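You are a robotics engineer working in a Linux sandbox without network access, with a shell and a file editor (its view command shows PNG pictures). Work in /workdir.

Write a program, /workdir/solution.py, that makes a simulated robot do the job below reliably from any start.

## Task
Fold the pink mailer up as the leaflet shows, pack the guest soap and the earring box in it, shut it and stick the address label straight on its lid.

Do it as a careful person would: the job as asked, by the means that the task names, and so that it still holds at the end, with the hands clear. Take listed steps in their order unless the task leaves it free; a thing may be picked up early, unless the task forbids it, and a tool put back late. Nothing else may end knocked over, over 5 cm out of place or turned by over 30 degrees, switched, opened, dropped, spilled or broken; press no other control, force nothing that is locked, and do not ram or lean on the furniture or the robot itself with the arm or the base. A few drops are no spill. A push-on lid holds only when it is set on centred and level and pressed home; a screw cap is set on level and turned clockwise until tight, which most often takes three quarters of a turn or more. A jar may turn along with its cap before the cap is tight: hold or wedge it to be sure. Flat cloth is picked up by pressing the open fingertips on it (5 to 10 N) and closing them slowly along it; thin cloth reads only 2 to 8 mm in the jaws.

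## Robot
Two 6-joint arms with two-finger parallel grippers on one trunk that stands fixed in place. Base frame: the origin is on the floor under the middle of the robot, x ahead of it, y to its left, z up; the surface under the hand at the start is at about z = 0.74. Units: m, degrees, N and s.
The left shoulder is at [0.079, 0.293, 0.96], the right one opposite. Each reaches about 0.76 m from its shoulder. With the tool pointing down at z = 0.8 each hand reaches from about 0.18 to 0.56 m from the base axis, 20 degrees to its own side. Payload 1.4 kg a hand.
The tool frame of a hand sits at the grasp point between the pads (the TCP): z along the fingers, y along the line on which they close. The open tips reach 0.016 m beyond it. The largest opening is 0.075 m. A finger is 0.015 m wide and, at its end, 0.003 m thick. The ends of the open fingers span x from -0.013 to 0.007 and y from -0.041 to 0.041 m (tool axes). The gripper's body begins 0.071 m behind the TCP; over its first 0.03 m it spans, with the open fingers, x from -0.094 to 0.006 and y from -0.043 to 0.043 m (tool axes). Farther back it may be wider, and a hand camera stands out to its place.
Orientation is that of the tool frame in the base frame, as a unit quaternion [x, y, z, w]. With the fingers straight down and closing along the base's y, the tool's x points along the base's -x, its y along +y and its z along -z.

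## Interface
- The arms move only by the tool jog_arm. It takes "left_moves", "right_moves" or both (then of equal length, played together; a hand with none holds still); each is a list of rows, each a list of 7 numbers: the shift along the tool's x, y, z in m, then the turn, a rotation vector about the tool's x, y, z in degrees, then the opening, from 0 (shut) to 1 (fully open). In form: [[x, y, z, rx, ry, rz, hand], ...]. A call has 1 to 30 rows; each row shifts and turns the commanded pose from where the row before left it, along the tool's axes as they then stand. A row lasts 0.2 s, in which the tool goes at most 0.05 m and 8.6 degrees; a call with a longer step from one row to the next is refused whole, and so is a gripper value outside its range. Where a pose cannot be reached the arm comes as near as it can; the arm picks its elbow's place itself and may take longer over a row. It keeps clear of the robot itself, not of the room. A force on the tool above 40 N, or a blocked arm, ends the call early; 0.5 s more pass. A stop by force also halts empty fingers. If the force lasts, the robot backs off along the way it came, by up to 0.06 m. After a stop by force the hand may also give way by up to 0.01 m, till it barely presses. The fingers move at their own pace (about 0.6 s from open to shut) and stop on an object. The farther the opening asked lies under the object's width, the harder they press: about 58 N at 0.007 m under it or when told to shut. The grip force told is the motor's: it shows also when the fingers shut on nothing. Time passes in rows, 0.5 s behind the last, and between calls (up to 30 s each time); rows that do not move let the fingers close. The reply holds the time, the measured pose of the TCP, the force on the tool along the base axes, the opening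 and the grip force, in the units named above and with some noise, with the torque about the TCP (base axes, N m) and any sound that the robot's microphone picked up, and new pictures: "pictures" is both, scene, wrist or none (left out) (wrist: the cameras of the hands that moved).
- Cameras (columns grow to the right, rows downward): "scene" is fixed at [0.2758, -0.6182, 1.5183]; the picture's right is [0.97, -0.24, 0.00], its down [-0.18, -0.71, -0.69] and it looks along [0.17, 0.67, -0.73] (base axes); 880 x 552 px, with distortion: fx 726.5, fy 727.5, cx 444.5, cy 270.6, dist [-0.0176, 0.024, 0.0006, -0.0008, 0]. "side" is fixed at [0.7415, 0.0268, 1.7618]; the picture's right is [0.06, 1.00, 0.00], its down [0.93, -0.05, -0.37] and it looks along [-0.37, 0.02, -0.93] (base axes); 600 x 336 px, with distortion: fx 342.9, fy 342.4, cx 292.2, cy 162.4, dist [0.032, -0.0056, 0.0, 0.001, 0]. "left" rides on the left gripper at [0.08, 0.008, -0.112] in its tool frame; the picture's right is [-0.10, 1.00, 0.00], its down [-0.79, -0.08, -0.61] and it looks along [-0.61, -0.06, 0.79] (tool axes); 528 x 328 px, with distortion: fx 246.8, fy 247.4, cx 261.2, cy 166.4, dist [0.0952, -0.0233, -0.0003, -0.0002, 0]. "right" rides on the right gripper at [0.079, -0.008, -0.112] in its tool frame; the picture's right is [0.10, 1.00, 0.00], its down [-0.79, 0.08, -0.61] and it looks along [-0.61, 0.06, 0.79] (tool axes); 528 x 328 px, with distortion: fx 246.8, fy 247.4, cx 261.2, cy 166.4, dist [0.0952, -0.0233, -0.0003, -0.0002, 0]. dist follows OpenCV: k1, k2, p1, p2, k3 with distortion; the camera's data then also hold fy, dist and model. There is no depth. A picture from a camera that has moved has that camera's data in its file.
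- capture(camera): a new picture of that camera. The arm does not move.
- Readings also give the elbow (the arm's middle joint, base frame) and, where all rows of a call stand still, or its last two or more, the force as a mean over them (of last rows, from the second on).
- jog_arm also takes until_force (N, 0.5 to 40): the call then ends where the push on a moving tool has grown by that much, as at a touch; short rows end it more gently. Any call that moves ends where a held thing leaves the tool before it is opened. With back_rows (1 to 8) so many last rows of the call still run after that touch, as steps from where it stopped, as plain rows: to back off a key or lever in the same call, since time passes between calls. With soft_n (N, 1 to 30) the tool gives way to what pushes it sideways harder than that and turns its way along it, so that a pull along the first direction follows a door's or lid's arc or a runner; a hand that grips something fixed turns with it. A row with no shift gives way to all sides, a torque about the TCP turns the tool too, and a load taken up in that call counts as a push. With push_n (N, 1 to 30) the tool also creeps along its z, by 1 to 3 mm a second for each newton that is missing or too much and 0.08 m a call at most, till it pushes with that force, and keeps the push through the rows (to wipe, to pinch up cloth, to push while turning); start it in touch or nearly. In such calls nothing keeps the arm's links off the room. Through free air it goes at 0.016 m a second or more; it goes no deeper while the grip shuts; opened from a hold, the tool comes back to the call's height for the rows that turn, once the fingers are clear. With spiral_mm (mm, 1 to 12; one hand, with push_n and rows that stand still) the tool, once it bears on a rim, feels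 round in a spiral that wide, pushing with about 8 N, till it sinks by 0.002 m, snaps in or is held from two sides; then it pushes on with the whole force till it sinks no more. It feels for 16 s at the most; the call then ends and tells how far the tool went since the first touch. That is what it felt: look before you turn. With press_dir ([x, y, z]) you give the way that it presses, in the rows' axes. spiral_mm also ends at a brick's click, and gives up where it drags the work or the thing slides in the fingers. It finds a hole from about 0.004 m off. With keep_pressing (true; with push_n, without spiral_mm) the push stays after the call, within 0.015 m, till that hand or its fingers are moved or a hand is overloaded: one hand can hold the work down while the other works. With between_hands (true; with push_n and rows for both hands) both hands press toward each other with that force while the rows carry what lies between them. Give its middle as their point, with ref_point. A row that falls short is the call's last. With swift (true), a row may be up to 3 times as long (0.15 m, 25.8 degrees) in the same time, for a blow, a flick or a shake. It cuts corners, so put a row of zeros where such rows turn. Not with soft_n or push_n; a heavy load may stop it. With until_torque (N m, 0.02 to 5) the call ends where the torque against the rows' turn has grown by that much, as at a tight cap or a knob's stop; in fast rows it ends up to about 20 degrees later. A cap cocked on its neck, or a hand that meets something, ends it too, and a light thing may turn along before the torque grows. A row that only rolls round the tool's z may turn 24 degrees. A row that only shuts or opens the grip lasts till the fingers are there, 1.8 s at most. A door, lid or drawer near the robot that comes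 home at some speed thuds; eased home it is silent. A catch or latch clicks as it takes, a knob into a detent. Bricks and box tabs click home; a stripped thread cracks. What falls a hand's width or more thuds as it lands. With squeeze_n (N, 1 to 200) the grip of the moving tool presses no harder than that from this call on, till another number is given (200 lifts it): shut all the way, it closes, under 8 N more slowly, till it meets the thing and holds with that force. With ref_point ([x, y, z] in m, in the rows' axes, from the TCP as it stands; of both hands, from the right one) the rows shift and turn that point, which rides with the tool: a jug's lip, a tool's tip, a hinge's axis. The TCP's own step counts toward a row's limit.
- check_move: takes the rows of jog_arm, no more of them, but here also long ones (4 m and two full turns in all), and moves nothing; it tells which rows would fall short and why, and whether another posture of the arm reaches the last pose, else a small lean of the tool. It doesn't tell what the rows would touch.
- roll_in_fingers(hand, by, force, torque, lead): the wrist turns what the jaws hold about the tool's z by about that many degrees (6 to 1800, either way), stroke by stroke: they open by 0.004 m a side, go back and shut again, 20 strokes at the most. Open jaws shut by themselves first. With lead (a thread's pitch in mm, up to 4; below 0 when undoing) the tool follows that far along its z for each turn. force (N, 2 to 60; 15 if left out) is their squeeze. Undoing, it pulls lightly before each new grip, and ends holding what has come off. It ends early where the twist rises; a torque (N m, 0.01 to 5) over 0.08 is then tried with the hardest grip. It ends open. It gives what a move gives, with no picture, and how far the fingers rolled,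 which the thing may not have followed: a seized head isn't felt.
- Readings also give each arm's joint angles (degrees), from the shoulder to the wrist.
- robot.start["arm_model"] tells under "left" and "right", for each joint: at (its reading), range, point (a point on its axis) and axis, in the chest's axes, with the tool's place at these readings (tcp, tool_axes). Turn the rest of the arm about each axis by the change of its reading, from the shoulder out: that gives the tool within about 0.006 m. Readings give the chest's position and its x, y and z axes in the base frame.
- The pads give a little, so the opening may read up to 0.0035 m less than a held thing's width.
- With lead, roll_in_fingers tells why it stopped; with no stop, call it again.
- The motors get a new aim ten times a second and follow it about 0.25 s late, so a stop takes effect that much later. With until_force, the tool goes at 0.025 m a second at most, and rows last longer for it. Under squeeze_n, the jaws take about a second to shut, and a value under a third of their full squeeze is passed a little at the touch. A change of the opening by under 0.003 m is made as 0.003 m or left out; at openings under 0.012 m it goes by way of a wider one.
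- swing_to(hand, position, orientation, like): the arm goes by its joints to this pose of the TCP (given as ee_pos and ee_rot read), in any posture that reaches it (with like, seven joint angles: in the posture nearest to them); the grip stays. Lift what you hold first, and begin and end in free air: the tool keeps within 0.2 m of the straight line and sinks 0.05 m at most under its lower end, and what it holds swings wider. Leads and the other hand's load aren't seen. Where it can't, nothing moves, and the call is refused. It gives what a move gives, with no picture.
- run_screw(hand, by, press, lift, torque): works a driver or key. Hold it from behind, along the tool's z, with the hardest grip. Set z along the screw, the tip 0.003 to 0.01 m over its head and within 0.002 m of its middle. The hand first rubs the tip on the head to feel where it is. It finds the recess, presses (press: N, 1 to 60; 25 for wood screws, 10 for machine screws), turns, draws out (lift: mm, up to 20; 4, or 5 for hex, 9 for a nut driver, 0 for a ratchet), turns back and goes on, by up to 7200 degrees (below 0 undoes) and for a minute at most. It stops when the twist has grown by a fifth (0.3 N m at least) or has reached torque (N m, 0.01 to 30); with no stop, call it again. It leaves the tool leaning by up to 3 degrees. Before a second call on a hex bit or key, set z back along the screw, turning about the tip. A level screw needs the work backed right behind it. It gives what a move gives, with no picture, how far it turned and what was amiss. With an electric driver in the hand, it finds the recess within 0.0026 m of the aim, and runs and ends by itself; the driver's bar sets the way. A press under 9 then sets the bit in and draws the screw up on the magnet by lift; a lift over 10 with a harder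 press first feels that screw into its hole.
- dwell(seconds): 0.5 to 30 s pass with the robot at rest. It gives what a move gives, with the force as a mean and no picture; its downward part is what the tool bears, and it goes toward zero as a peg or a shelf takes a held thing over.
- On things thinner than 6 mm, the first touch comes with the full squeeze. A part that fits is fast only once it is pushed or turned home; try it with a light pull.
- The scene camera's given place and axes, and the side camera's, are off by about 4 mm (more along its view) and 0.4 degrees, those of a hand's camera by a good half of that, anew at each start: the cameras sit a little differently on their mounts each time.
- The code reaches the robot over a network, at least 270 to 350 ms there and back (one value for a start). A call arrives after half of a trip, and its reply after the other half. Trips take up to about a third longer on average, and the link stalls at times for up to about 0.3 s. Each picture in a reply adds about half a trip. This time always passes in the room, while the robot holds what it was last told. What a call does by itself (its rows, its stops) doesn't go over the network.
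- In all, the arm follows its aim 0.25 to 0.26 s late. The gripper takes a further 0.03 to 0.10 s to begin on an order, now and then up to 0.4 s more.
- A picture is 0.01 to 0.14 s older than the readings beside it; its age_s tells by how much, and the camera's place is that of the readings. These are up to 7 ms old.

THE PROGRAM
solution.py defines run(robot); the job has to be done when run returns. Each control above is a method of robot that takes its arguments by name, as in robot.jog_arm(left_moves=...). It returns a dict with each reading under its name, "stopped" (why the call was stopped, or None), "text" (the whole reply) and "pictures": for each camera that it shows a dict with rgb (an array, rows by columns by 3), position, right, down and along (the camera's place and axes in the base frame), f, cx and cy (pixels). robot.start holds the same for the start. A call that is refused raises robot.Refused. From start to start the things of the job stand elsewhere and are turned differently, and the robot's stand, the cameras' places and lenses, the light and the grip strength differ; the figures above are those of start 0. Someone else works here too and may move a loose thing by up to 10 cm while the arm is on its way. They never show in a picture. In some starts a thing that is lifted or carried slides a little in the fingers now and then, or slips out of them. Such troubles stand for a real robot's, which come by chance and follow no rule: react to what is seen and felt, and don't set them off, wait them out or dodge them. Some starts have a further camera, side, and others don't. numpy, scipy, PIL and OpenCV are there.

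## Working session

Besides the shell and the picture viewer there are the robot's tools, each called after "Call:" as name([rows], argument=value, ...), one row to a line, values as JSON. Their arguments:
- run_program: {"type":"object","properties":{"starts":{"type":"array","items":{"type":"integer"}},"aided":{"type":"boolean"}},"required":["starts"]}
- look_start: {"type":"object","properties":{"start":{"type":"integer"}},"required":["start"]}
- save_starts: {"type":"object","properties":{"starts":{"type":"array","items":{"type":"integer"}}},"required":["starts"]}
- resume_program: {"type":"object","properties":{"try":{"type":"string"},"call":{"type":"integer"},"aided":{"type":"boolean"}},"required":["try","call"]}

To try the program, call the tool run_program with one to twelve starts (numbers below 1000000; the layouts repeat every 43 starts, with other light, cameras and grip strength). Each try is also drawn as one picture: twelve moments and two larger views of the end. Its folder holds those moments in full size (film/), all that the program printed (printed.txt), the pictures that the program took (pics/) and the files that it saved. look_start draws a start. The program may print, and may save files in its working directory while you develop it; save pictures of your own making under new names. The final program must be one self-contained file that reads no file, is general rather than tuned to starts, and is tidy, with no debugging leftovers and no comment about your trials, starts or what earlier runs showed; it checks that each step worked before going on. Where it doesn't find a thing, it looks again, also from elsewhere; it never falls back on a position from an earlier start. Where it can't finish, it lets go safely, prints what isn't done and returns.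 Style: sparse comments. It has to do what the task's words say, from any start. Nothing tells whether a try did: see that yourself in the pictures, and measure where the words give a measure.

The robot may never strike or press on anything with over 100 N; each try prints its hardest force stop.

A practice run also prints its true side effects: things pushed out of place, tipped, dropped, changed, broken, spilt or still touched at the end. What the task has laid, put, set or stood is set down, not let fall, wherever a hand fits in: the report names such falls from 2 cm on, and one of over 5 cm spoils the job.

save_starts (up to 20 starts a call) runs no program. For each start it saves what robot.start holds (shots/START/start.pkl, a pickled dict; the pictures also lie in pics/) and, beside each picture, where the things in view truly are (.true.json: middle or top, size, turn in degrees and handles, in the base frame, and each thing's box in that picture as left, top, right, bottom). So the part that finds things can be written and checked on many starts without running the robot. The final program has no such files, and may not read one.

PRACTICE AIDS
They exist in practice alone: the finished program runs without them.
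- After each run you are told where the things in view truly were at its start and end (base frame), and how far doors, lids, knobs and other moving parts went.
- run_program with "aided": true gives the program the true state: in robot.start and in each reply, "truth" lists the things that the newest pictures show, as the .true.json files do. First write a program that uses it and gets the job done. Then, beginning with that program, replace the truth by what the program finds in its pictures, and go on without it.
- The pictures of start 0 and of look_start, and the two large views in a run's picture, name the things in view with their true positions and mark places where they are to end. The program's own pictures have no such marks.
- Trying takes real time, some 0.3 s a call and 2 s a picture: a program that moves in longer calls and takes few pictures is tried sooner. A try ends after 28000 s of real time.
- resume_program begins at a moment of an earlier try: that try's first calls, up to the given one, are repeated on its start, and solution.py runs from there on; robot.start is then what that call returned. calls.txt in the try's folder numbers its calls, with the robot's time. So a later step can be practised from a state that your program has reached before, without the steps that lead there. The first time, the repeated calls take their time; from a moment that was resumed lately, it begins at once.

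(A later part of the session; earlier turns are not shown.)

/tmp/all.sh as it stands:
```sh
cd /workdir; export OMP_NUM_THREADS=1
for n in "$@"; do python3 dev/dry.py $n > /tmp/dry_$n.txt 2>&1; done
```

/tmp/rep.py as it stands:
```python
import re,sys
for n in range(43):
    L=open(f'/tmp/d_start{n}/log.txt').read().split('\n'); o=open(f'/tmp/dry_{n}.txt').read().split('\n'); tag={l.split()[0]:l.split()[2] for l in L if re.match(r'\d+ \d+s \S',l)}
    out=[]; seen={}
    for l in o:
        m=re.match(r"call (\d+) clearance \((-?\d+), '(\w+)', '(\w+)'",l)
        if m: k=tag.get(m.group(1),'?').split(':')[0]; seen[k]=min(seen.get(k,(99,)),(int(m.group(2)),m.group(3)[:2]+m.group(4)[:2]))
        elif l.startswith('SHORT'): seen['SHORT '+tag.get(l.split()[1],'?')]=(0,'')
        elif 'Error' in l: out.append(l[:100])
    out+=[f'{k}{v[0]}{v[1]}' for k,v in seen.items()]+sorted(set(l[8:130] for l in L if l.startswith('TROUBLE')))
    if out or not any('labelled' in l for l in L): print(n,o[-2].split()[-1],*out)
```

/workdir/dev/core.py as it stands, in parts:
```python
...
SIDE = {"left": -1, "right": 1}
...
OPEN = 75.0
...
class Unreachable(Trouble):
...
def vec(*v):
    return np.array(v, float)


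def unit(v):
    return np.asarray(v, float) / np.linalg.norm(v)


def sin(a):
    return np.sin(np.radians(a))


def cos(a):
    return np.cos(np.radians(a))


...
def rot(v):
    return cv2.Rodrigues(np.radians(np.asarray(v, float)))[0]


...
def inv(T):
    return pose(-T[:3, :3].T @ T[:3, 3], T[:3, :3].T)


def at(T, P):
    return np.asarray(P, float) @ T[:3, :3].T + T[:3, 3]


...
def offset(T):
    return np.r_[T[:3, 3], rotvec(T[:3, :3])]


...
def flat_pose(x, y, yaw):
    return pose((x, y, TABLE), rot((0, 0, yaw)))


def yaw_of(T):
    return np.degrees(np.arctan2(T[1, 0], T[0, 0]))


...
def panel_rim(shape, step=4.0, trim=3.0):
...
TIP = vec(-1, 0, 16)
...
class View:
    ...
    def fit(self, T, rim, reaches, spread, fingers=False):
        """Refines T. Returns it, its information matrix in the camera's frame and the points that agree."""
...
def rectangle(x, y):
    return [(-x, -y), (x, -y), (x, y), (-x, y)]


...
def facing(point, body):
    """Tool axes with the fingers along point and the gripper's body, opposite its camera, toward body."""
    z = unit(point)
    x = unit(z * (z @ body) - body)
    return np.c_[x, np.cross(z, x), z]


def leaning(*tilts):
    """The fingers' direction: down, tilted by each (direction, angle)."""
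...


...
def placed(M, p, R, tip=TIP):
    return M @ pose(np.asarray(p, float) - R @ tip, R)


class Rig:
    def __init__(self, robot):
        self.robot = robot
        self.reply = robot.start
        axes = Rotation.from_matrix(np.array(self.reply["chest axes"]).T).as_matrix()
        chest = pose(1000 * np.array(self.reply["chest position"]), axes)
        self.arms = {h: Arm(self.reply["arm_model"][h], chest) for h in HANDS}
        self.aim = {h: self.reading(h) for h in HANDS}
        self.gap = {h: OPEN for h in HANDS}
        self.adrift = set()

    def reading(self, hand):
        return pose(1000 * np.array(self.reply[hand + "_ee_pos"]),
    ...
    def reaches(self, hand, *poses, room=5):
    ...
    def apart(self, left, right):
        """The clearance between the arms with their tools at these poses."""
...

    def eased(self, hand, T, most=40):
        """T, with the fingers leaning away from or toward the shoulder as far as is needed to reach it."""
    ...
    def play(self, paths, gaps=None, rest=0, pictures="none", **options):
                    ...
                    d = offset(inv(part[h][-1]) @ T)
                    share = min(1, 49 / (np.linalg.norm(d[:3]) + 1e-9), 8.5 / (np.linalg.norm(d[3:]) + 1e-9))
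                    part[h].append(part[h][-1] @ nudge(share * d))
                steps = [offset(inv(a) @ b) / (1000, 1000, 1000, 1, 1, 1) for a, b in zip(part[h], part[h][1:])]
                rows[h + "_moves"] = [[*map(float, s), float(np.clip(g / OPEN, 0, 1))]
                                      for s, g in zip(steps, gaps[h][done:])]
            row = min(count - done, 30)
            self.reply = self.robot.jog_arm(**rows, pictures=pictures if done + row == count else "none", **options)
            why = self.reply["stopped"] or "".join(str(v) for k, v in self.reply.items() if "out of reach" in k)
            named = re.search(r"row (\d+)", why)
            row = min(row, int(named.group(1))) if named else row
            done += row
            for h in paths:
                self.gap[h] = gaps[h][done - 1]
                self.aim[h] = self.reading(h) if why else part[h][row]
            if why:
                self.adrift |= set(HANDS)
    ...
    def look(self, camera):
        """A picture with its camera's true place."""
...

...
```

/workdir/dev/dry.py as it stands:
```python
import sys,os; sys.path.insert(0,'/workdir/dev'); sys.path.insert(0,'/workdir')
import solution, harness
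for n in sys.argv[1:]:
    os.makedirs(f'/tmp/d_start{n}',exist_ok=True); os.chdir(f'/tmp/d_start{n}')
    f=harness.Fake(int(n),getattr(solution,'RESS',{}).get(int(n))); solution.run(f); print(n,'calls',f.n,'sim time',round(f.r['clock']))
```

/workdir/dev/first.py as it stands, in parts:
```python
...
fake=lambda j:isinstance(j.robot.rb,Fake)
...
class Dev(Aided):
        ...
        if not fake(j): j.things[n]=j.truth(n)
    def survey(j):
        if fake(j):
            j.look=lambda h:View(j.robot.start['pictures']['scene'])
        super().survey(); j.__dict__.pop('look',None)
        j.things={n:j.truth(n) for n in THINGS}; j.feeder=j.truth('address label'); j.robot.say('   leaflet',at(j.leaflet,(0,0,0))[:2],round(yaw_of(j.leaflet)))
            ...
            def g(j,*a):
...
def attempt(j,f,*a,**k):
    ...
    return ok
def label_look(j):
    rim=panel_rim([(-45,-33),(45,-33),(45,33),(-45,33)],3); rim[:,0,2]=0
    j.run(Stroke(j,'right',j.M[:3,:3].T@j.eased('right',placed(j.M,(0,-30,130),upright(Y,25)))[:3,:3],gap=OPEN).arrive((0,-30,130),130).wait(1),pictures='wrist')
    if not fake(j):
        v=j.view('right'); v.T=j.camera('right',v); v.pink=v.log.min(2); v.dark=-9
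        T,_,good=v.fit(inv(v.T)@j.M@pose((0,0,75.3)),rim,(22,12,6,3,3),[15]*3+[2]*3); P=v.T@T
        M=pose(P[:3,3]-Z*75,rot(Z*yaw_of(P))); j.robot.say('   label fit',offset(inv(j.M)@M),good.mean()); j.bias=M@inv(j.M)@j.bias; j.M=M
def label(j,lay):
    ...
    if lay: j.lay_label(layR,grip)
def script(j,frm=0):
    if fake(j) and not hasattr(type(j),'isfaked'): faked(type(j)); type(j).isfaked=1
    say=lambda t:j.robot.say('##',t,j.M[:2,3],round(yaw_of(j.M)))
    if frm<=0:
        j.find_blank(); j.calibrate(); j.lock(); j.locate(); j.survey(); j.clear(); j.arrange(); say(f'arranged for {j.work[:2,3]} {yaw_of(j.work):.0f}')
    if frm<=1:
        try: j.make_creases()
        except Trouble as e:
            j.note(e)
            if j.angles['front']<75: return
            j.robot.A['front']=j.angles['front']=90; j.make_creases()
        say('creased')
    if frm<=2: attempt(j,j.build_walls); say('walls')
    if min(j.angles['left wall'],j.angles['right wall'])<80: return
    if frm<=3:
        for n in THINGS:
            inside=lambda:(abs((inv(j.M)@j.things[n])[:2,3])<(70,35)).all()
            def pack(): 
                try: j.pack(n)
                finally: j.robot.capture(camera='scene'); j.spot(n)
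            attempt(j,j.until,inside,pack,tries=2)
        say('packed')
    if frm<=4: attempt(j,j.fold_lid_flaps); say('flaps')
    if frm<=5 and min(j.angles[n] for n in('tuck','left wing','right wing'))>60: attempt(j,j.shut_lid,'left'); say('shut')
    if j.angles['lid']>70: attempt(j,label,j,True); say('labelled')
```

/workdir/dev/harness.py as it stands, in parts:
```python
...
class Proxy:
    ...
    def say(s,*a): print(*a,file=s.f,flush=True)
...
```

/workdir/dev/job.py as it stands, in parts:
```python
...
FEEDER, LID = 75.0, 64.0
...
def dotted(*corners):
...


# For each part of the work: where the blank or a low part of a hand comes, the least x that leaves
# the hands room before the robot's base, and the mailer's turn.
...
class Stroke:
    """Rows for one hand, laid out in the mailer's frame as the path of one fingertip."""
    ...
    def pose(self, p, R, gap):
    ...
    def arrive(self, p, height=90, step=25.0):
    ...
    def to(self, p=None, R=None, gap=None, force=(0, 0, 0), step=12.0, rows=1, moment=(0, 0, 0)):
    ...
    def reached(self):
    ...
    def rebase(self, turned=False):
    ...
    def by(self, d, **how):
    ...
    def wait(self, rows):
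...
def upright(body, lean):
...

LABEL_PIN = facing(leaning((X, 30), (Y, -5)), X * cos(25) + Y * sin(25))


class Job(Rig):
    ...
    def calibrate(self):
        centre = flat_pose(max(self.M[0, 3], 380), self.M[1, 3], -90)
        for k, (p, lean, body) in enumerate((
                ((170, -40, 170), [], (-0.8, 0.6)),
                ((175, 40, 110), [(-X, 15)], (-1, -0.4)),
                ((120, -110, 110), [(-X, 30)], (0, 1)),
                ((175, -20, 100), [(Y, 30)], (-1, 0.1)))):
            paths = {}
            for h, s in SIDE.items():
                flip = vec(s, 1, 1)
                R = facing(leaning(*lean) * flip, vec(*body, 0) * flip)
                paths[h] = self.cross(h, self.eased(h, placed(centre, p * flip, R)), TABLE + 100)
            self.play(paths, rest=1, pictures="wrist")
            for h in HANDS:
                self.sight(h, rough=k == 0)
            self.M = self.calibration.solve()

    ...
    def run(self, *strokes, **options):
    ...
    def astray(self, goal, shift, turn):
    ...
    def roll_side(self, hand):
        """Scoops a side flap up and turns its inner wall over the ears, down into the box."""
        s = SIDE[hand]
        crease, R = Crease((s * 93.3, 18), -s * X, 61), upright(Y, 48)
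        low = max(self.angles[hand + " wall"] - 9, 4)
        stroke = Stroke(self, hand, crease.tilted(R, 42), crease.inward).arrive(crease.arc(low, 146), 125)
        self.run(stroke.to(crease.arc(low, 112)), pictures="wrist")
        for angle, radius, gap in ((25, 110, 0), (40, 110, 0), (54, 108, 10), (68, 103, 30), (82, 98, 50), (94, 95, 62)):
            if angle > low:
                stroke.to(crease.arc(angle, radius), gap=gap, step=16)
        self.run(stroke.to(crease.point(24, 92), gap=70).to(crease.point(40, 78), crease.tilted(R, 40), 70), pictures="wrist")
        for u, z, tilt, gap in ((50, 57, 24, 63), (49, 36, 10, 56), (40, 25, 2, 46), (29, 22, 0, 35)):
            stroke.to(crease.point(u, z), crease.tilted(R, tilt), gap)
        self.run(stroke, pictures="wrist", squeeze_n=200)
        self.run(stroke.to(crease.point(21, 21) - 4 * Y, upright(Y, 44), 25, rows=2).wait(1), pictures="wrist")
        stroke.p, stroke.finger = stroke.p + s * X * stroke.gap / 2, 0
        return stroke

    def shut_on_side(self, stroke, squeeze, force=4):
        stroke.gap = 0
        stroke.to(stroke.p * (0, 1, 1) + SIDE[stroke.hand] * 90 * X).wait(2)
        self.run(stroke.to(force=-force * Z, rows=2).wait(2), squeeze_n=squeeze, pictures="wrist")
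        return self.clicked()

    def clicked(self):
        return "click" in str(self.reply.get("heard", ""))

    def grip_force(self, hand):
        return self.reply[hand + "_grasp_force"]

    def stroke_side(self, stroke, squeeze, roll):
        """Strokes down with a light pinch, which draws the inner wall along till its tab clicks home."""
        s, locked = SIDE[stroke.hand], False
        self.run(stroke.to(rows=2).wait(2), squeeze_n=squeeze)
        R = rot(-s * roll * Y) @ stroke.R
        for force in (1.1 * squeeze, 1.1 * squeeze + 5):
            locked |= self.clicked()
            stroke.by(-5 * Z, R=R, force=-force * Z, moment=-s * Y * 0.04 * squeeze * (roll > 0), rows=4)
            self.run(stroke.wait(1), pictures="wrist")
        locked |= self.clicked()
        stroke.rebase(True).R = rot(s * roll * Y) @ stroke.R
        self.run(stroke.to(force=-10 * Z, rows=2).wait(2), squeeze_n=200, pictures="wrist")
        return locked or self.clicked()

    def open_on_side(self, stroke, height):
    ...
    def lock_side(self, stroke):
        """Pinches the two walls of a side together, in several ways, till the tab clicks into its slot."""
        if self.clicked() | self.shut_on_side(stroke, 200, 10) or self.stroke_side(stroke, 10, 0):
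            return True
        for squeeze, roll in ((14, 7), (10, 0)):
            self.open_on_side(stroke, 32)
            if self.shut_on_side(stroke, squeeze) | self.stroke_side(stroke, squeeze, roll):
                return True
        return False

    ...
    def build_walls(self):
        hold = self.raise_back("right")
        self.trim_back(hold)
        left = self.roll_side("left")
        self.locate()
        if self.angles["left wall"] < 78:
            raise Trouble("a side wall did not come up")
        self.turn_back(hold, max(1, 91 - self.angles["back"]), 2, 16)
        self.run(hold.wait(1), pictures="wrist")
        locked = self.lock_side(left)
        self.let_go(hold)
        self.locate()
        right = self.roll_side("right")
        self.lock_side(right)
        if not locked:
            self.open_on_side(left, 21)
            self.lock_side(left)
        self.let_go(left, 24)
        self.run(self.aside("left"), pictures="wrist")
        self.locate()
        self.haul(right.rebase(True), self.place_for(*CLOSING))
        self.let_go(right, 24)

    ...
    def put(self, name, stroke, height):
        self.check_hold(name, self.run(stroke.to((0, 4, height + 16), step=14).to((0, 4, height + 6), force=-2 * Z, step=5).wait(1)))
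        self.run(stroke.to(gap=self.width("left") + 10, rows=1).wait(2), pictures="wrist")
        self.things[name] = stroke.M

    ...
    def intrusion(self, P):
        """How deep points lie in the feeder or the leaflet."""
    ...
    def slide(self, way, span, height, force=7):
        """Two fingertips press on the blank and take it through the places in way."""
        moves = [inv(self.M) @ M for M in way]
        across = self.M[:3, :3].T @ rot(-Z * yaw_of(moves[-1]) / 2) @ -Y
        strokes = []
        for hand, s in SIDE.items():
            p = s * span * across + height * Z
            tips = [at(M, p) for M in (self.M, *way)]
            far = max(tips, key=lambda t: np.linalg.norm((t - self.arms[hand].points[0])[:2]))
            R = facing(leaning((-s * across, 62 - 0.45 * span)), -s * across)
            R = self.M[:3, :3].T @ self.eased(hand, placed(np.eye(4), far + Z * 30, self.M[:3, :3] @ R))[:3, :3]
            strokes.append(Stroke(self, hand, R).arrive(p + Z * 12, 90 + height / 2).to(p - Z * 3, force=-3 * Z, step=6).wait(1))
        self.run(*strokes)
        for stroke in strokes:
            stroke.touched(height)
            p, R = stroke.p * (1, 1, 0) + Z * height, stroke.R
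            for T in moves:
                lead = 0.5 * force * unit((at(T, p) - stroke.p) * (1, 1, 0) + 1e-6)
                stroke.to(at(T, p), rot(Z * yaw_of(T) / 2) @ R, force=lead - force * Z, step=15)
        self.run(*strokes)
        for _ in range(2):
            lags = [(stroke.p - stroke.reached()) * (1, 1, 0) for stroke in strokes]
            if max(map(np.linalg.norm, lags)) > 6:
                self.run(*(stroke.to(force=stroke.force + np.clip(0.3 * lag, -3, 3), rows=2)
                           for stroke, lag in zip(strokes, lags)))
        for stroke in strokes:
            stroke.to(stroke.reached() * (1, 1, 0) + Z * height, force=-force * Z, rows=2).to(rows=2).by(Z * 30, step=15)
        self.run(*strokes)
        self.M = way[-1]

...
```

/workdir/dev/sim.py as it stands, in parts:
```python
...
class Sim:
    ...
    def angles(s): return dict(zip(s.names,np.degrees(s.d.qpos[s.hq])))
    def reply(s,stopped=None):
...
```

```bash
cd /workdir; for n in 0 1 2 14 30; do echo == $n; grep plan /tmp/d_start$n/log.txt; grep '^call' /tmp/dry_$n.txt | while read a c r; do echo "$(grep -E "^$c " /tmp/d_start$n/log.txt | cut -d' ' -f3) $r"; done; done; tail -7 /tmp/d_start24/log.txt | cut -c1-150; grep -n "def lay_label" dev/job.py; sed -n '/def label_poses/,$p' dev/job.py | cat -n | sed -n '28,50p' | cut -c1-150
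```

```text
== 0
   plan [ 0.   9.7 -2.6] [-10.   0.   0.] [420. -25.] -45
lay_label:863 clearance (13, 'j4', 'body', 3)
== 1
   plan [ 2.6  9.  -3.6] [ 9.7 -2.4  1. ] [420. -25.] -105
label:72 clearance (-5, 'finger', 'body', 8)
label:73 clearance (8, 'finger', 'j4', 0)
label:73 clearance (11, 'finger', 'j4', 0)
lay_label:856 clearance (2, 'tip', 'body', 0)
lay_label:860 clearance (15, 'upper', 'j4', 2)
== 2
   plan [ 0.   8.7 -5. ] [-10.   0.   0.] [420. -25.] -75
lay_label:863 clearance (19, 'body', 'finger', 2)
== 14
   plan [-2.6  8.4 -4.8] [-9.7 -2.2  1.3] [420. -25.] -90
== 30
   plan [-2.6  7.6 -5.9] [-9.7 -2.   1.6] [420. -25.] -90
slide:736 clearance (5, 'right', 'BASE', 6)
slide:743 clearance (17, 'right', 'BASE', 0)
    paths[h] = self.cross(h, self.eased(h, placed(centre, p * flip, R)), TABLE + 100)
                             ~~~~~~~~~~^^^^^^^^^^^^^^^^^^^^^^^^^^^^^^^^
  File "/workdir/dev/core.py", line 554, in eased
    raise Unreachable("a place is out of reach")
core.Unreachable: a place is out of reach

wall 0
852:    def lay_label(self, R, grip):
    28	
    29	    def lay_label(self, R, grip):
    30	        centre = vec(20, 0, LID)
    31	        p = centre + grip
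    32	        stroke = Stroke(self, "right", R).arrive(p + 45 * Z, 160)
    33	        self.run(stroke, pictures="wrist")
    34	        self.run(stroke.to(p + 20 * Z).wait(1), pictures="wrist")
    35	        self.run(stroke.to(p + 8 * Z, step=5).wait(1), pictures="wrist")
    36	        pin = self.pin("left", centre + (-28, 22, 0), 6, 130, lean=30, tilt=-5, heading=25)
    37	        self.run(pin, pictures="wrist")
    38	        self.run(stroke.to(gap=8).by(3 * Z).wait(1), pictures="wrist")
    39	        self.run(stroke.by(-30 * R[:, 2] * (1, 1, 0), step=6), pictures="wrist")
    40	        self.run(stroke.by(vec(30, -5, 30), step=20).by(vec(130, 0, 10), step=35), pictures="wrist")
    41	        self.run(self.aside("right", 130), pin.to(rows=1).by(vec(-20, 0, 25)))
    42	        pin = self.pin("left", centre + (30, 22, 0), 6, 80, lean=20)
    43	        for x, y in ((0, 22), (0, 0), (30, 0), (30, -22), (0, -22), (-30, -22), (-30, 0)):
    44	            pin.to(rows=1).by(12 * Z).to(centre + (x, y, 12), step=30).by(-12 * Z).to(force=-6 * Z).wait(1)
    45	        self.run(pin.to().by(50 * Z, step=20), pictures="wrist")
```

```bash
cd /workdir; python3 - <<'E'
s=open('dev/job.py').read()
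s=s.replace("centre = flat_pose(max(self.M[0, 3], 380), self.M[1, 3], -90)","centre = flat_pose(np.clip(self.M[0, 3], 380, 500), np.clip(self.M[1, 3], -70, 70), -90)")
s=s.replace('''            R = facing(leaning((-s * across, 62 - 0.45 * span)), -s * across)
            R = self.M[:3, :3].T @ self.eased(hand, placed(np.eye(4), far + Z * 30, self.M[:3, :3] @ R))[:3, :3]
''','''            R = self.M[:3, :3].T @ self.eased(hand, placed(np.eye(4), far + Z * 30, upright(s * Y, 63 - 0.45 * span)))[:3, :3]
''').replace('''            p, R = stroke.p * (1, 1, 0) + Z * height, stroke.R
''','''            p = stroke.p * (1, 1, 0) + Z * height
''').replace("stroke.to(at(T, p), rot(Z * yaw_of(T) / 2) @ R, force=lead","stroke.to(at(T, p), force=lead")
s=s.replace('''LABEL_PIN = facing(leaning((X, 30), (Y, -5)), X * cos(25) + Y * sin(25))
''','''def label_tab(R):
    """Where on the label's free edge a hand with these axes pinches it: at the corner toward its own bulk."""
    return vec(-32 * np.sign(R[0, 2] + 0.8 * R[0, 0]), -22, 0) + 3 * unit(R[:, 2] * (1, 1, 0))


def label_way(R, height):
    """The fingertips at the label's edge, drawn back from it, and lifted clear."""
    p, back = label_tab(R) + (height - 10 * R[2, 2]) * Z, -unit(R[:, 2] * (1, 1, 0))
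    return p, p + 32 * back, p + 45 * back + 40 * Z, p + 45 * Z
''')
a=s.index('    def label_poses')
s=s[:a].rstrip()+'''

    def label_plan(self):
        """Tool axes that reach the label's free edge, and a place for the mailer where they reach its lid."""
        grips = itertools.product((15, 22, 30, 38, 46, 54), range(-60, 61, 15), (1, -1))
        places = list(itertools.product((410, 450, 490), (0, -45, 45), range(-75, 76, 15), (23, 31)))
        places.sort(key=lambda p: p[0] + abs(p[1]) + 2 * abs(p[2] + 5) + 20 * p[3])
        for pitch, turn, side in sorted(grips, key=lambda g: g[0] + 0.4 * abs(g[1])):
            grip = lambda pitch: rot(-X * pitch) @ rot(Z * turn) @ facing(Y, side * X)
            if not self.reaches("right", *(placed(self.feeder, p, grip(pitch)) for p in label_way(grip(pitch), FEEDER)), room=8):
                continue
            for x, y, yaw, slope in places:
                M = flat_pose(x, y, yaw - 90)
                poses = [placed(M @ LABEL_PLACE, p, grip(slope)) for p in label_way(grip(slope), LID)]
                if self.intrusion(at(M, BOX_RIM)).max() < -25 and self.reaches("right", *poses, room=20) \\
                        and self.label_pin(M @ LABEL_PLACE, poses)[0] > 36:
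                    return grip(pitch), grip(slope), M
        raise Unreachable("the label is out of reach")

    def label_pin(self, F, others):
        """The room, place and axes with which the left hand best holds the label down beside the right one."""
        best = (-np.inf, None, None)
        for x, heading, lean in itertools.product((-28, 0, 28), (-65, -35), (30, 40)):
            p, R = vec(x, 22, LID), F[:3, :3].T @ facing(leaning((-Y, lean), (X, -5)), rot(Z * heading) @ X)
            poses = [placed(F, p + z * Z, R) for z in (0, 45)]
            if self.reaches("left", *poses):
                room = min(self.apart(poses[0], T) for T in others[:3])
                best = max(best, (min(room, self.apart(poses[1], others[0])), p, R), key=lambda b: b[0])
                if best[0] > 44:
                    break
        return best

    def away(self, hand):
        T = inv(self.M) @ self.eased(hand, placed(flat_pose(350, -SIDE[hand] * 340, -90), Z * 170, upright(unit((-SIDE[hand], 0.6, 0)), 15)))
        return Stroke(self, hand, T[:3, :3], gap=OPEN).arrive(at(T, TIP), 130)

    def take_label(self, R):
        """Pinches a corner of the label and lifts it off the feeder."""
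        high = self.feeder[:3, :3].T @ self.eased("right", placed(self.feeder, (0, -10, 140), upright(Y, 10)))[:3, :3]
        self.run(Stroke(self, "right", high, gap=OPEN, frame=self.feeder).arrive((0, -10, 140), 130).wait(1), self.away("left"), pictures="wrist")
        self.spot_label()
        p, before, _, above = label_way(R, FEEDER)
        stroke = Stroke(self, "right", R, gap=24, frame=self.feeder).arrive(before, 140)
        self.run(stroke.wait(1), pictures="wrist")
        self.run(stroke.to(p, step=8))
        self.run(stroke.to(p + 0.6 * (p - stroke.reached())).wait(1), pictures="wrist")
        stroke.gap = 0
        self.run(stroke.wait(4), squeeze_n=200, pictures="wrist")
        self.run(stroke.by(28 * Z).wait(1), pictures="wrist")
        self.run(stroke.to(above + 10 * Z), pictures="both")

    def lay_label(self, R):
        F = self.M @ LABEL_PLACE
        p, back, clear, above = label_way(R, LID)
        stroke = Stroke(self, "right", R, frame=F).arrive(above + 10 * Z, 150)
        self.run(stroke.wait(1), pictures="both")
        self.run(stroke.to(p + 22 * Z).wait(1), pictures="wrist")
        self.run(stroke.to(p + 7 * Z, step=5).wait(1), pictures="wrist")
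        _, spot, axes = self.label_pin(F, [placed(F, q, R) for q in (p, back, clear)])
        pin = Stroke(self, "left", axes, frame=F).arrive(spot + 40 * Z, 120)
        self.run(pin, pictures="wrist")
        self.run(pin.to(spot + 8 * Z).to(spot, force=-7 * Z, rows=3).wait(1), pictures="wrist")
        self.run(stroke.to(gap=9).by(3 * Z).wait(1), pictures="wrist")
        self.run(stroke.to(back + 10 * Z, step=6), pictures="wrist")
        self.run(stroke.to(clear, step=20), pin.wait(2).to(rows=1).by(Z * 45, step=15), pictures="wrist")
        self.run(self.away("left"))

    def smooth_label(self):
        dabs = [at(LABEL_PLACE, (x, y, LID)) for x, y in ((-30, 22), (0, 22), (30, 22), (30, 0), (30, -22), (0, -22), (-30, -22), (-30, 0), (0, 0))]
        R = self.M[:3, :3].T @ self.eased("left", placed(np.eye(4), at(self.M, dabs[4]) + 25 * Z, upright(-Y, 15)))[:3, :3]
        pin = Stroke(self, "left", R).arrive(dabs[0] + 12 * Z, 110)
        for p in dabs:
            pin.to(p + 10 * Z, step=30).to(p, force=-7 * Z, rows=2).wait(1).to(p + 10 * Z, rows=1)
        self.run(pin.by(40 * Z, step=20), pictures="wrist")
'''
s=s.replace('''# For each part of the work''','''LABEL_PLACE = pose(20 * X)
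BOX_RIM = dotted(*rectangle(95, 53))

# For each part of the work''')
open('dev/job.py','w').write(s)
s=open('dev/first.py').read()
a=s.index('def label_look'); b=s.index('def script')
s=s[:a]+'''def label(j):
    take,lay,M=j.label_plan(); j.robot.say('   plan',take[:,2]*10,take[:,0]*10,M[:2,3],round(yaw_of(M)))
    attempt(j,j.until,lambda:not j.astray(M,20,7),j.bring_box,M)
    j.take_label(take); j.lay_label(lay); j.clear(); j.smooth_label()
'''+s[b:]
s=s.replace("attempt(j,label,j,True)","attempt(j,label,j)").replace('''    def survey(j):''','''    def spot_label(j):
        if fake(j): return
        rim=panel_rim(rectangle(45,33),3); rim[:,0,2]=0; v=j.look('right'); v.pink=v.log.min(2); v.dark=-9
        T,_,good=v.fit(inv(v.T)@j.feeder@pose((0,0,75.3)),rim,(22,12,6,3,3),[15]*3+[2]*3); P=v.T@T
        M=pose(P[:3,3]-Z*75,rot(Z*yaw_of(P))); j.robot.say('   label fit',offset(inv(j.feeder)@M),good.mean()); j.feeder=M
    def survey(j):''')
open('dev/first.py','w').write(s)
E
(sh /tmp/all.sh $(seq 0 2 42) & sh /tmp/all.sh $(seq 1 2 41); wait); python3 /tmp/rep.py; for n in $(seq 0 42); do echo -n "$n:$(grep plan /tmp/d_start$n/log.txt | tr -s ' ' | sed 's/ plan //; s/\. / /g; s/\[ /[/g' ) | "; done
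```

```text
0 479 a pose is out of reach ['label:66', 'smooth_label:904', 'to:67', 'joints_for:335']
1 478 a pose is out of reach ['label:66', 'smooth_label:904', 'to:67', 'joints_for:335']
2 481 a pose is out of reach ['label:66', 'smooth_label:904', 'to:67', 'joints_for:335']
3 517 fold_back_ear23bofi a pose is out of reach ['label:66', 'smooth_label:904', 'to:67', 'joints_for:335']
4 474 a pose is out of reach ['label:66', 'smooth_label:904', 'to:67', 'joints_for:335']
5 472 fold_back_ear23bofi clear21j4bo
6 459 a pose is out of reach ['label:66', 'smooth_label:904', 'to:67', 'joints_for:335']
7 520 a pose is out of reach ['label:66', 'smooth_label:904', 'to:67', 'joints_for:335']
8 515 a pose is out of reach ['label:66', 'smooth_label:904', 'to:67', 'joints_for:335']
9 521 a pose is out of reach ['label:66', 'smooth_label:904', 'to:67', 'joints_for:335']
10 481 a pose is out of reach ['label:66', 'smooth_label:904', 'to:67', 'joints_for:335']
11 481 a pose is out of reach ['label:66', 'smooth_label:904', 'to:67', 'joints_for:335']
12 471 a pose is out of reach ['label:66', 'smooth_label:904', 'to:67', 'joints_for:335']
13 458 a pose is out of reach ['label:66', 'smooth_label:904', 'to:67', 'joints_for:335']
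14 479 a pose is out of reach ['label:66', 'smooth_label:904', 'to:67', 'joints_for:335']
15 498 a pose is out of reach ['label:66', 'smooth_label:904', 'to:67', 'joints_for:335']
16 502 a pose is out of reach ['label:66', 'smooth_label:904', 'to:67', 'joints_for:335']
17 496 a pose is out of reach ['label:66', 'smooth_label:904', 'to:67', 'joints_for:335']
18 494 a pose is out of reach ['label:66', 'smooth_label:904', 'to:67', 'joints_for:335']
19 489 a pose is out of reach ['label:66', 'smooth_label:904', 'to:67', 'joints_for:335']
20 493 a pose is out of reach ['label:66', 'smooth_label:904', 'to:67', 'joints_for:335']
21 521 a pose is out of reach ['label:66', 'smooth_label:904', 'to:67', 'joints_for:335']
22 478 a pose is out of reach ['label:66', 'smooth_label:904', 'to:67', 'joints_for:335']
23 495 clear22bofi
24 511 a pose is out of reach ['label:66', 'smooth_label:904', 'to:67', 'joints_for:335']
25 479 a pose is out of reach ['label:66', 'smooth_label:904', 'to:67', 'joints_for:335']
26 504 a pose is out of reach ['label:66', 'smooth_label:904', 'to:67', 'joints_for:335']
27 493 a pose is out of reach ['label:66', 'smooth_label:904', 'to:67', 'joints_for:335']
28 480 a pose is out of reach ['label:66', 'smooth_label:904', 'to:67', 'joints_for:335']
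29 520 clear22bofi
30 497 clear22bofi
31 498 a pose is out of reach ['label:66', 'smooth_label:904', 'to:67', 'joints_for:335']
32 478 a pose is out of reach ['label:66', 'smooth_label:904', 'to:67', 'joints_for:335']
33 495 a pose is out of reach ['label:66', 'smooth_label:904', 'to:67', 'joints_for:335']
35 516 clear22bofi
36 504 a pose is out of reach ['label:66', 'smooth_label:904', 'to:67', 'joints_for:335']
37 501 a pose is out of reach ['label:66', 'smooth_label:904', 'to:67', 'joints_for:335']
38 477 a pose is out of reach ['label:66', 'smooth_label:904', 'to:67', 'joints_for:335']
39 493 clear22bofi
40 521 clear22bofi
41 476 clear22bofi
42 460 a pose is out of reach ['label:66', 'smooth_label:904', 'to:67', 'joints_for:335']
0:[0 9.7 -2.6] [-10 0 0.] [490 0.] -90 | 1:[5 8.4 -2.2] [8.7 -4.8 1.3] [450 0.] -75 | 2:[0 8.7 -5 ] [-10 0 0.] [490 0.] -90 | 3:[0 9.7 -2.6] [10 0 0.] [450 0.] -90 | 4:[0 9.7 -2.6] [10 0 0.] [450 0.] -90 | 5:[0 9.7 -2.6] [10 0 0.] [450 45.] -90 | 6:[0 9.7 -2.6] [-10 0 0.] [490 0.] -90 | 7:[0 9.7 -2.6] [10 0 0.] [450 0.] -90 | 8:[5 7.5 -4.3] [8.7 -4.3 2.5] [450 0.] -75 | 9:[0 9.7 -2.6] [-10 0 0.] [490 0.] -90 | 10:[0 9.7 -2.6] [-10 0 0.] [490 0.] -90 | 11:[0 9.7 -2.6] [-10 0 0.] [490 0.] -90 | 12:[0 7.9 -6.2] [-10 0 0.] [490 0.] -90 | 13:[0 9.7 -2.6] [10 0 0.] [450 0.] -90 | 14:[0 8.7 -5 ] [-10 0 0.] [490 0.] -90 | 15:[0 7.9 -6.2] [-10 0 0.] [490 0.] -90 | 16:[8.7 4.6 -1.9] [5 -8 3.2] [490 45.] -45 | 17:[2.6 9.3 -2.5] [9.7 -2.5 0.7] [450 0.] -90 | 18:[2.6 9.3 -2.5] [9.7 -2.5 0.7] [450 0.] -90 | 19:[0 9.7 -2.6] [-10 0 0.] [490 0.] -90 | 20:[0 9.7 -2.6] [-10 0 0.] [490 0.] -90 | 21:[0 9.7 -2.6] [-10 0 0.] [490 0.] -90 | 22:[0 9.7 -2.6] [10 0 0.] [450 0.] -90 | 23:[-2.6 9.3 -2.5] [-9.7 -2.5 0.7] [410 0.] -60 | 24:[5 8.4 -2.2] [8.7 -4.8 1.3] [450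 0.] -75 | 25:[0 9.7 -2.6] [-10 0 0.] [490 0.] -90 | 26:[0 9.7 -2.6] [-10 0 0.] [490 0.] -90 | 27:[0 9.7 -2.6] [10 0 0.] [450 0.] -90 | 28:[0 7.9 -6.2] [-10 0 0.] [490 0.] -90 | 29:[-5 8.4 -2.2] [-8.7 -4.8 1.3] [410 0.] -60 | 30:[-2.6 7.6 -5.9] [-9.7 -2 1.6] [410 0.] -60 | 31:[0 9.7 -2.6] [10 0 0.] [450 0.] -90 | 32:[0 9.7 -2.6] [10 0 0.] [450 0.] -90 | 33:[0 9.7 -2.6] [-10 0 0.] [490 0.] -90 | 34:[7.1 6.8 -1.8] [7.1 -6.8 1.8] [450 0.] -60 | 35:[-2.6 9.3 -2.5] [-9.7 -2.5 0.7] [410 0.] -60 | 36:[0 9.7 -2.6] [10 0 0.] [450 0.] -90 | 37:[0 9.7 -2.6] [10 0 0.] [450 0.] -90 | 38:[5 8.4 -2.2] [8.7 -4.8 1.3] [450 0.] -75 | 39:[-2.6 9.3 -2.5] [-9.7 -2.5 0.7] [410 0.] -60 | 40:[-2.6 9.3 -2.5] [-9.7 -2.5 0.7] [410 0.] -60 | 41:[-5 8.4 -2.2] [-8.7 -4.8 1.3] [410 0.] -60 | 42:[0 9.7 -2.6] [10 0 0.] [450 0.] -90 | 
```

```bash
cd /workdir; python3 - <<'E'
s=open('dev/job.py').read()
s=s.replace('''        R = self.M[:3, :3].T @ self.eased("left", placed(np.eye(4), at(self.M, dabs[4]) + 25 * Z, upright(-Y, 15)))[:3, :3]
''','''        far = max(at(self.M, dabs), key=lambda p: np.linalg.norm(p - self.arms["left"].points[0]))
        R = self.M[:3, :3].T @ self.eased("left", placed(np.eye(4), far + (8, 0, 40), upright(unit((1, -1, 0)), 10)))[:3, :3]
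''')
s=s.replace('''rows=1).wait(2), pictures="wrist")
        self.things[name] = stroke.M''','''rows=1).wait(2), squeeze_n=200, pictures="wrist")
        self.things[name] = stroke.M''')
s=s.replace('''    def clicked(self):
        return "click" in str(self.reply.get("heard", ""))
''','''    def clicked(self):
        return self.clicks > 0
''')
s=s.replace('''        low = max(self.angles[hand + " wall"] - 9, 4)
''','''        low, self.clicks = max(self.angles[hand + " wall"] - 9, 4), 0
''')
s=s.replace('''        s, locked = SIDE[stroke.hand], False
''','''        s = SIDE[stroke.hand]
''').replace('''            locked |= self.clicked()
            stroke.by(-5''','''            stroke.by(-5''').replace('''        locked |= self.clicked()
        stroke.rebase(True).R''','''        stroke.rebase(True).R''').replace("return locked or self.clicked()","return self.clicked()")
s=s.replace("if self.clicked() | self.shut_on_side(stroke, 200, 10) or","if self.shut_on_side(stroke, 200, 10) or").replace("if self.shut_on_side(stroke, squeeze) | self.stroke_side(stroke, squeeze, roll):","self.shut_on_side(stroke, squeeze)\n            if self.stroke_side(stroke, squeeze, roll):")
s=s.replace('''        if not locked:
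            self.open_on_side(left, 21)''','''        if not locked:
            self.clicks = 0
            self.open_on_side(left, 21)''')
s=s.replace('''    def grip_force(self, hand):
        return self.reply[hand + "_grasp_force"]

''','')
open('dev/job.py','w').write(s)
s=open('dev/core.py').read()
s=s.replace('''        self.adrift = set()
''','''        self.adrift = set()
        self.clicks = 0
''').replace('''            why = self.reply["stopped"] or''','''            self.clicks += "click" in str(self.reply.get("heard", ""))
            why = self.reply["stopped"] or''')
open('dev/core.py','w').write(s)
E
(sh /tmp/all.sh $(seq 0 2 42) & sh /tmp/all.sh $(seq 1 2 41); wait); python3 /tmp/rep.py; sed -n '/def run(self/,/def here/p' dev/job.py
```

```text
3 531 fold_back_ear23bofi lay_label23j4bo clear22j4bo
4 488 lay_label23j4bo clear22j4bo
5 471 fold_back_ear23bofi lay_label18j4bo clear18j4bo
7 534 lay_label23j4bo clear22j4bo
13 472 lay_label23j4bo clear22j4bo
17 510 lay_label23j4bo clear22j4bo
18 508 lay_label23j4bo clear22j4bo
22 492 lay_label23j4bo clear22j4bo
27 507 lay_label23j4bo clear22j4bo
31 512 lay_label23j4bo clear22j4bo
32 493 lay_label23j4bo clear22j4bo
36 518 lay_label23j4bo clear22j4bo
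37 516 lay_label23j4bo clear22j4bo
42 475 lay_label23j4bo clear22j4bo
    def run(self, *strokes, **options):
        paths = {s.hand: s.path for s in strokes}
        gaps = {s.hand: [self.gap[s.hand]] + s.gaps for s in strokes}
        for s in strokes:
            s.path, s.gaps, s.forces = [], [], []
        return self.play(paths, gaps, **options)

    def here(self, hand):
```

```bash
cd /workdir && cat solution.py && cat dev/first.py && wc -l dev/*.py
```

```text
import sys; sys.path.insert(0,'/workdir/dev')
from first import *
class J(Dev,Job): pass
def run(robot): runjob(robot,J,script)
"aided top level for experiments"
from job import *
from harness import *
fake=lambda j:isinstance(j.robot.rb,Fake)
SETS={'fold_back_ear':lambda h:{h+' back ear':90},'crease_back':lambda h:{'back':20},'fold_front':lambda h:{'front':88,'back':8},'fold_front_ear':lambda h:{h+' front ear':90},
      'crease_side':lambda h:{h+' wall':35},'roll_side':lambda h:{h+' wall':90,h+' top':85,h+' inner':95},'raise_back':lambda h:{'back':87},'fold_lid_flaps':lambda:{'tuck':88,'left wing':90,'right wing':90},'shut_lid':lambda h:{'lid':90},'scoop':None}
class Dev(Aided):
    def note(j,e):
        j.robot.say('TROUBLE',str(e)[:110],[f'{x.name}:{x.lineno}' for x in traceback.extract_tb(e.__traceback__)][1:5]); return e
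    def locate(j):
        if not fake(j):
            pics=j.reply.get('pictures') or {}
            for c in (*HANDS,'scene'):
                if c not in pics: r=j.robot.capture(camera=c)
            t=truth_of(r)[0]
            if t is not None: j.M=j.bias@flat_pose(1000*t['centre'][0],1000*t['centre'][1],t['yaw'])
            elif true_M(j) is not None: j.M=j.bias@true_M(j)
        j.angles={**{n:0 for n in PANELS},**j.robot.A}
    def truth(j,n):
        t=j.robot.O.get(n) or common.load(startno()%43)[1][n]
        return j.bias@flat_pose(1000*t['centre'][0],1000*t['centre'][1],t['yaw']+90*(n=='guest soap'))
    def spot(j,n):
        if not fake(j): j.things[n]=j.truth(n)
    def spot_label(j):
        if fake(j): return
        rim=panel_rim(rectangle(45,33),3); rim[:,0,2]=0; v=j.look('right'); v.pink=v.log.min(2); v.dark=-9
        T,_,good=v.fit(inv(v.T)@j.feeder@pose((0,0,75.3)),rim,(22,12,6,3,3),[15]*3+[2]*3); P=v.T@T
        M=pose(P[:3,3]-Z*75,rot(Z*yaw_of(P))); j.robot.say('   label fit',offset(inv(j.feeder)@M),good.mean()); j.feeder=M
    def survey(j):
        if fake(j):
            j.look=lambda h:View(j.robot.start['pictures']['scene'])
        super().survey(); j.__dict__.pop('look',None)
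        j.things={n:j.truth(n) for n in THINGS}; j.feeder=j.truth('address label'); j.robot.say('   leaflet',at(j.leaflet,(0,0,0))[:2],round(yaw_of(j.leaflet)))
def faked(cls):
    "in dry runs the ops are taken to work"
    for n,f in SETS.items():
        if f is None: continue
        def wrap_(n=n,f=f,old=getattr(cls,n)):
            def g(j,*a):
                if n=='fold_front': j.robot.A['front']=0
                r=old(j,*a); j.robot.A.update(f(*a)); j.locate(); return r
            g.__name__=n; return g
        setattr(cls,n,wrap_())
    oc=cls.carry
    def carry(j,st,pin,cr,R,keys):
        if cr.length==60.5: j.robot.A['front']=keys[-1][0]
        return oc(j,st,pin,cr,R,keys)
    cls.carry=carry; cls.clicked=lambda j:True; cls.check_hold=lambda *a:0; cls.trim_back=lambda *a:0
    Stroke.rebase=lambda s,t=0:s; Stroke.stay=lambda s:0; Stroke.touched=lambda s,h:0; Stroke.reached=lambda s:s.p
    op=cls.put
    def put(j,n,st,h): j.width=lambda h:THINGS[n][0]; op(j,n,st,h); del j.width
    cls.put=put
    orb=cls.raise_back
    def rb(j,h): j.robot.A['back']=88; return orb(j,h)
    cls.raise_back=rb
def attempt(j,f,*a,**k):
    try: f(*a,**k); ok=True
    except Trouble as e: j.note(e); ok=False
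    for _ in range(2):
        try: j.clear(); break
        except Trouble as e: j.robot.say('TROUBLE clear',e)
    return ok
def label(j):
    take,lay,M=j.label_plan(); j.robot.say('   plan',take[:,2]*10,take[:,0]*10,M[:2,3],round(yaw_of(M)))
    attempt(j,j.until,lambda:not j.astray(M,20,7),j.bring_box,M)
    j.take_label(take); j.lay_label(lay); j.clear(); j.smooth_label()
def script(j,frm=0):
    if fake(j) and not hasattr(type(j),'isfaked'): faked(type(j)); type(j).isfaked=1
    say=lambda t:j.robot.say('##',t,j.M[:2,3],round(yaw_of(j.M)))
    if frm<=0:
        j.find_blank(); j.calibrate(); j.lock(); j.locate(); j.survey(); j.clear(); j.arrange(); say(f'arranged for {j.work[:2,3]} {yaw_of(j.work):.0f}')
    if frm<=1:
        try: j.make_creases()
        except Trouble as e:
            j.note(e)
            if j.angles['front']<75: return
            j.robot.A['front']=j.angles['front']=90; j.make_creases()
        say('creased')
    if frm<=2: attempt(j,j.build_walls); say('walls')
    if min(j.angles['left wall'],j.angles['right wall'])<80: return
    if frm<=3:
        for n in THINGS:
            inside=lambda:(abs((inv(j.M)@j.things[n])[:2,3])<(70,35)).all()
            def pack(): 
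                try: j.pack(n)
                finally: j.robot.capture(camera='scene'); j.spot(n)
            attempt(j,j.until,inside,pack,tries=2)
        say('packed')
    if frm<=4: attempt(j,j.fold_lid_flaps); say('flaps')
    if frm<=5 and min(j.angles[n] for n in('tuck','left wing','right wing'))>60: attempt(j,j.shut_lid,'left'); say('shut')
    if j.angles['lid']>70: attempt(j,label,j); say('labelled')
    24 dev/common.py
   661 dev/core.py
   623 dev/core_ctx11.py
   628 dev/core_ctx14.py
     5 dev/dry.py
    96 dev/exp.py
    91 dev/first.py
   118 dev/first_ctx14.py
    29 dev/fric.py
    26 dev/geom.py
   131 dev/harness.py
   903 dev/job.py
   564 dev/job_ctx10.py
   584 dev/job_ctx11.py
   600 dev/job_ctx12.py
   649 dev/job_ctx14.py
   392 dev/job_ctx9.py
   155 dev/job_old.py
    24 dev/kfit.py
    24 dev/kin.py
    74 dev/lib.py
    18 dev/local.py
    59 dev/outl.py
     8 dev/pics.py
    16 dev/replay.py
    30 dev/scan.py
    20 dev/sheet.py
    12 dev/show.py
   143 dev/sim.py
    22 dev/stiff.py
    15 dev/summ.py
    26 dev/t_fing.py
    15 dev/t_fing2.py
    35 dev/wfit.py
  6820 total
```

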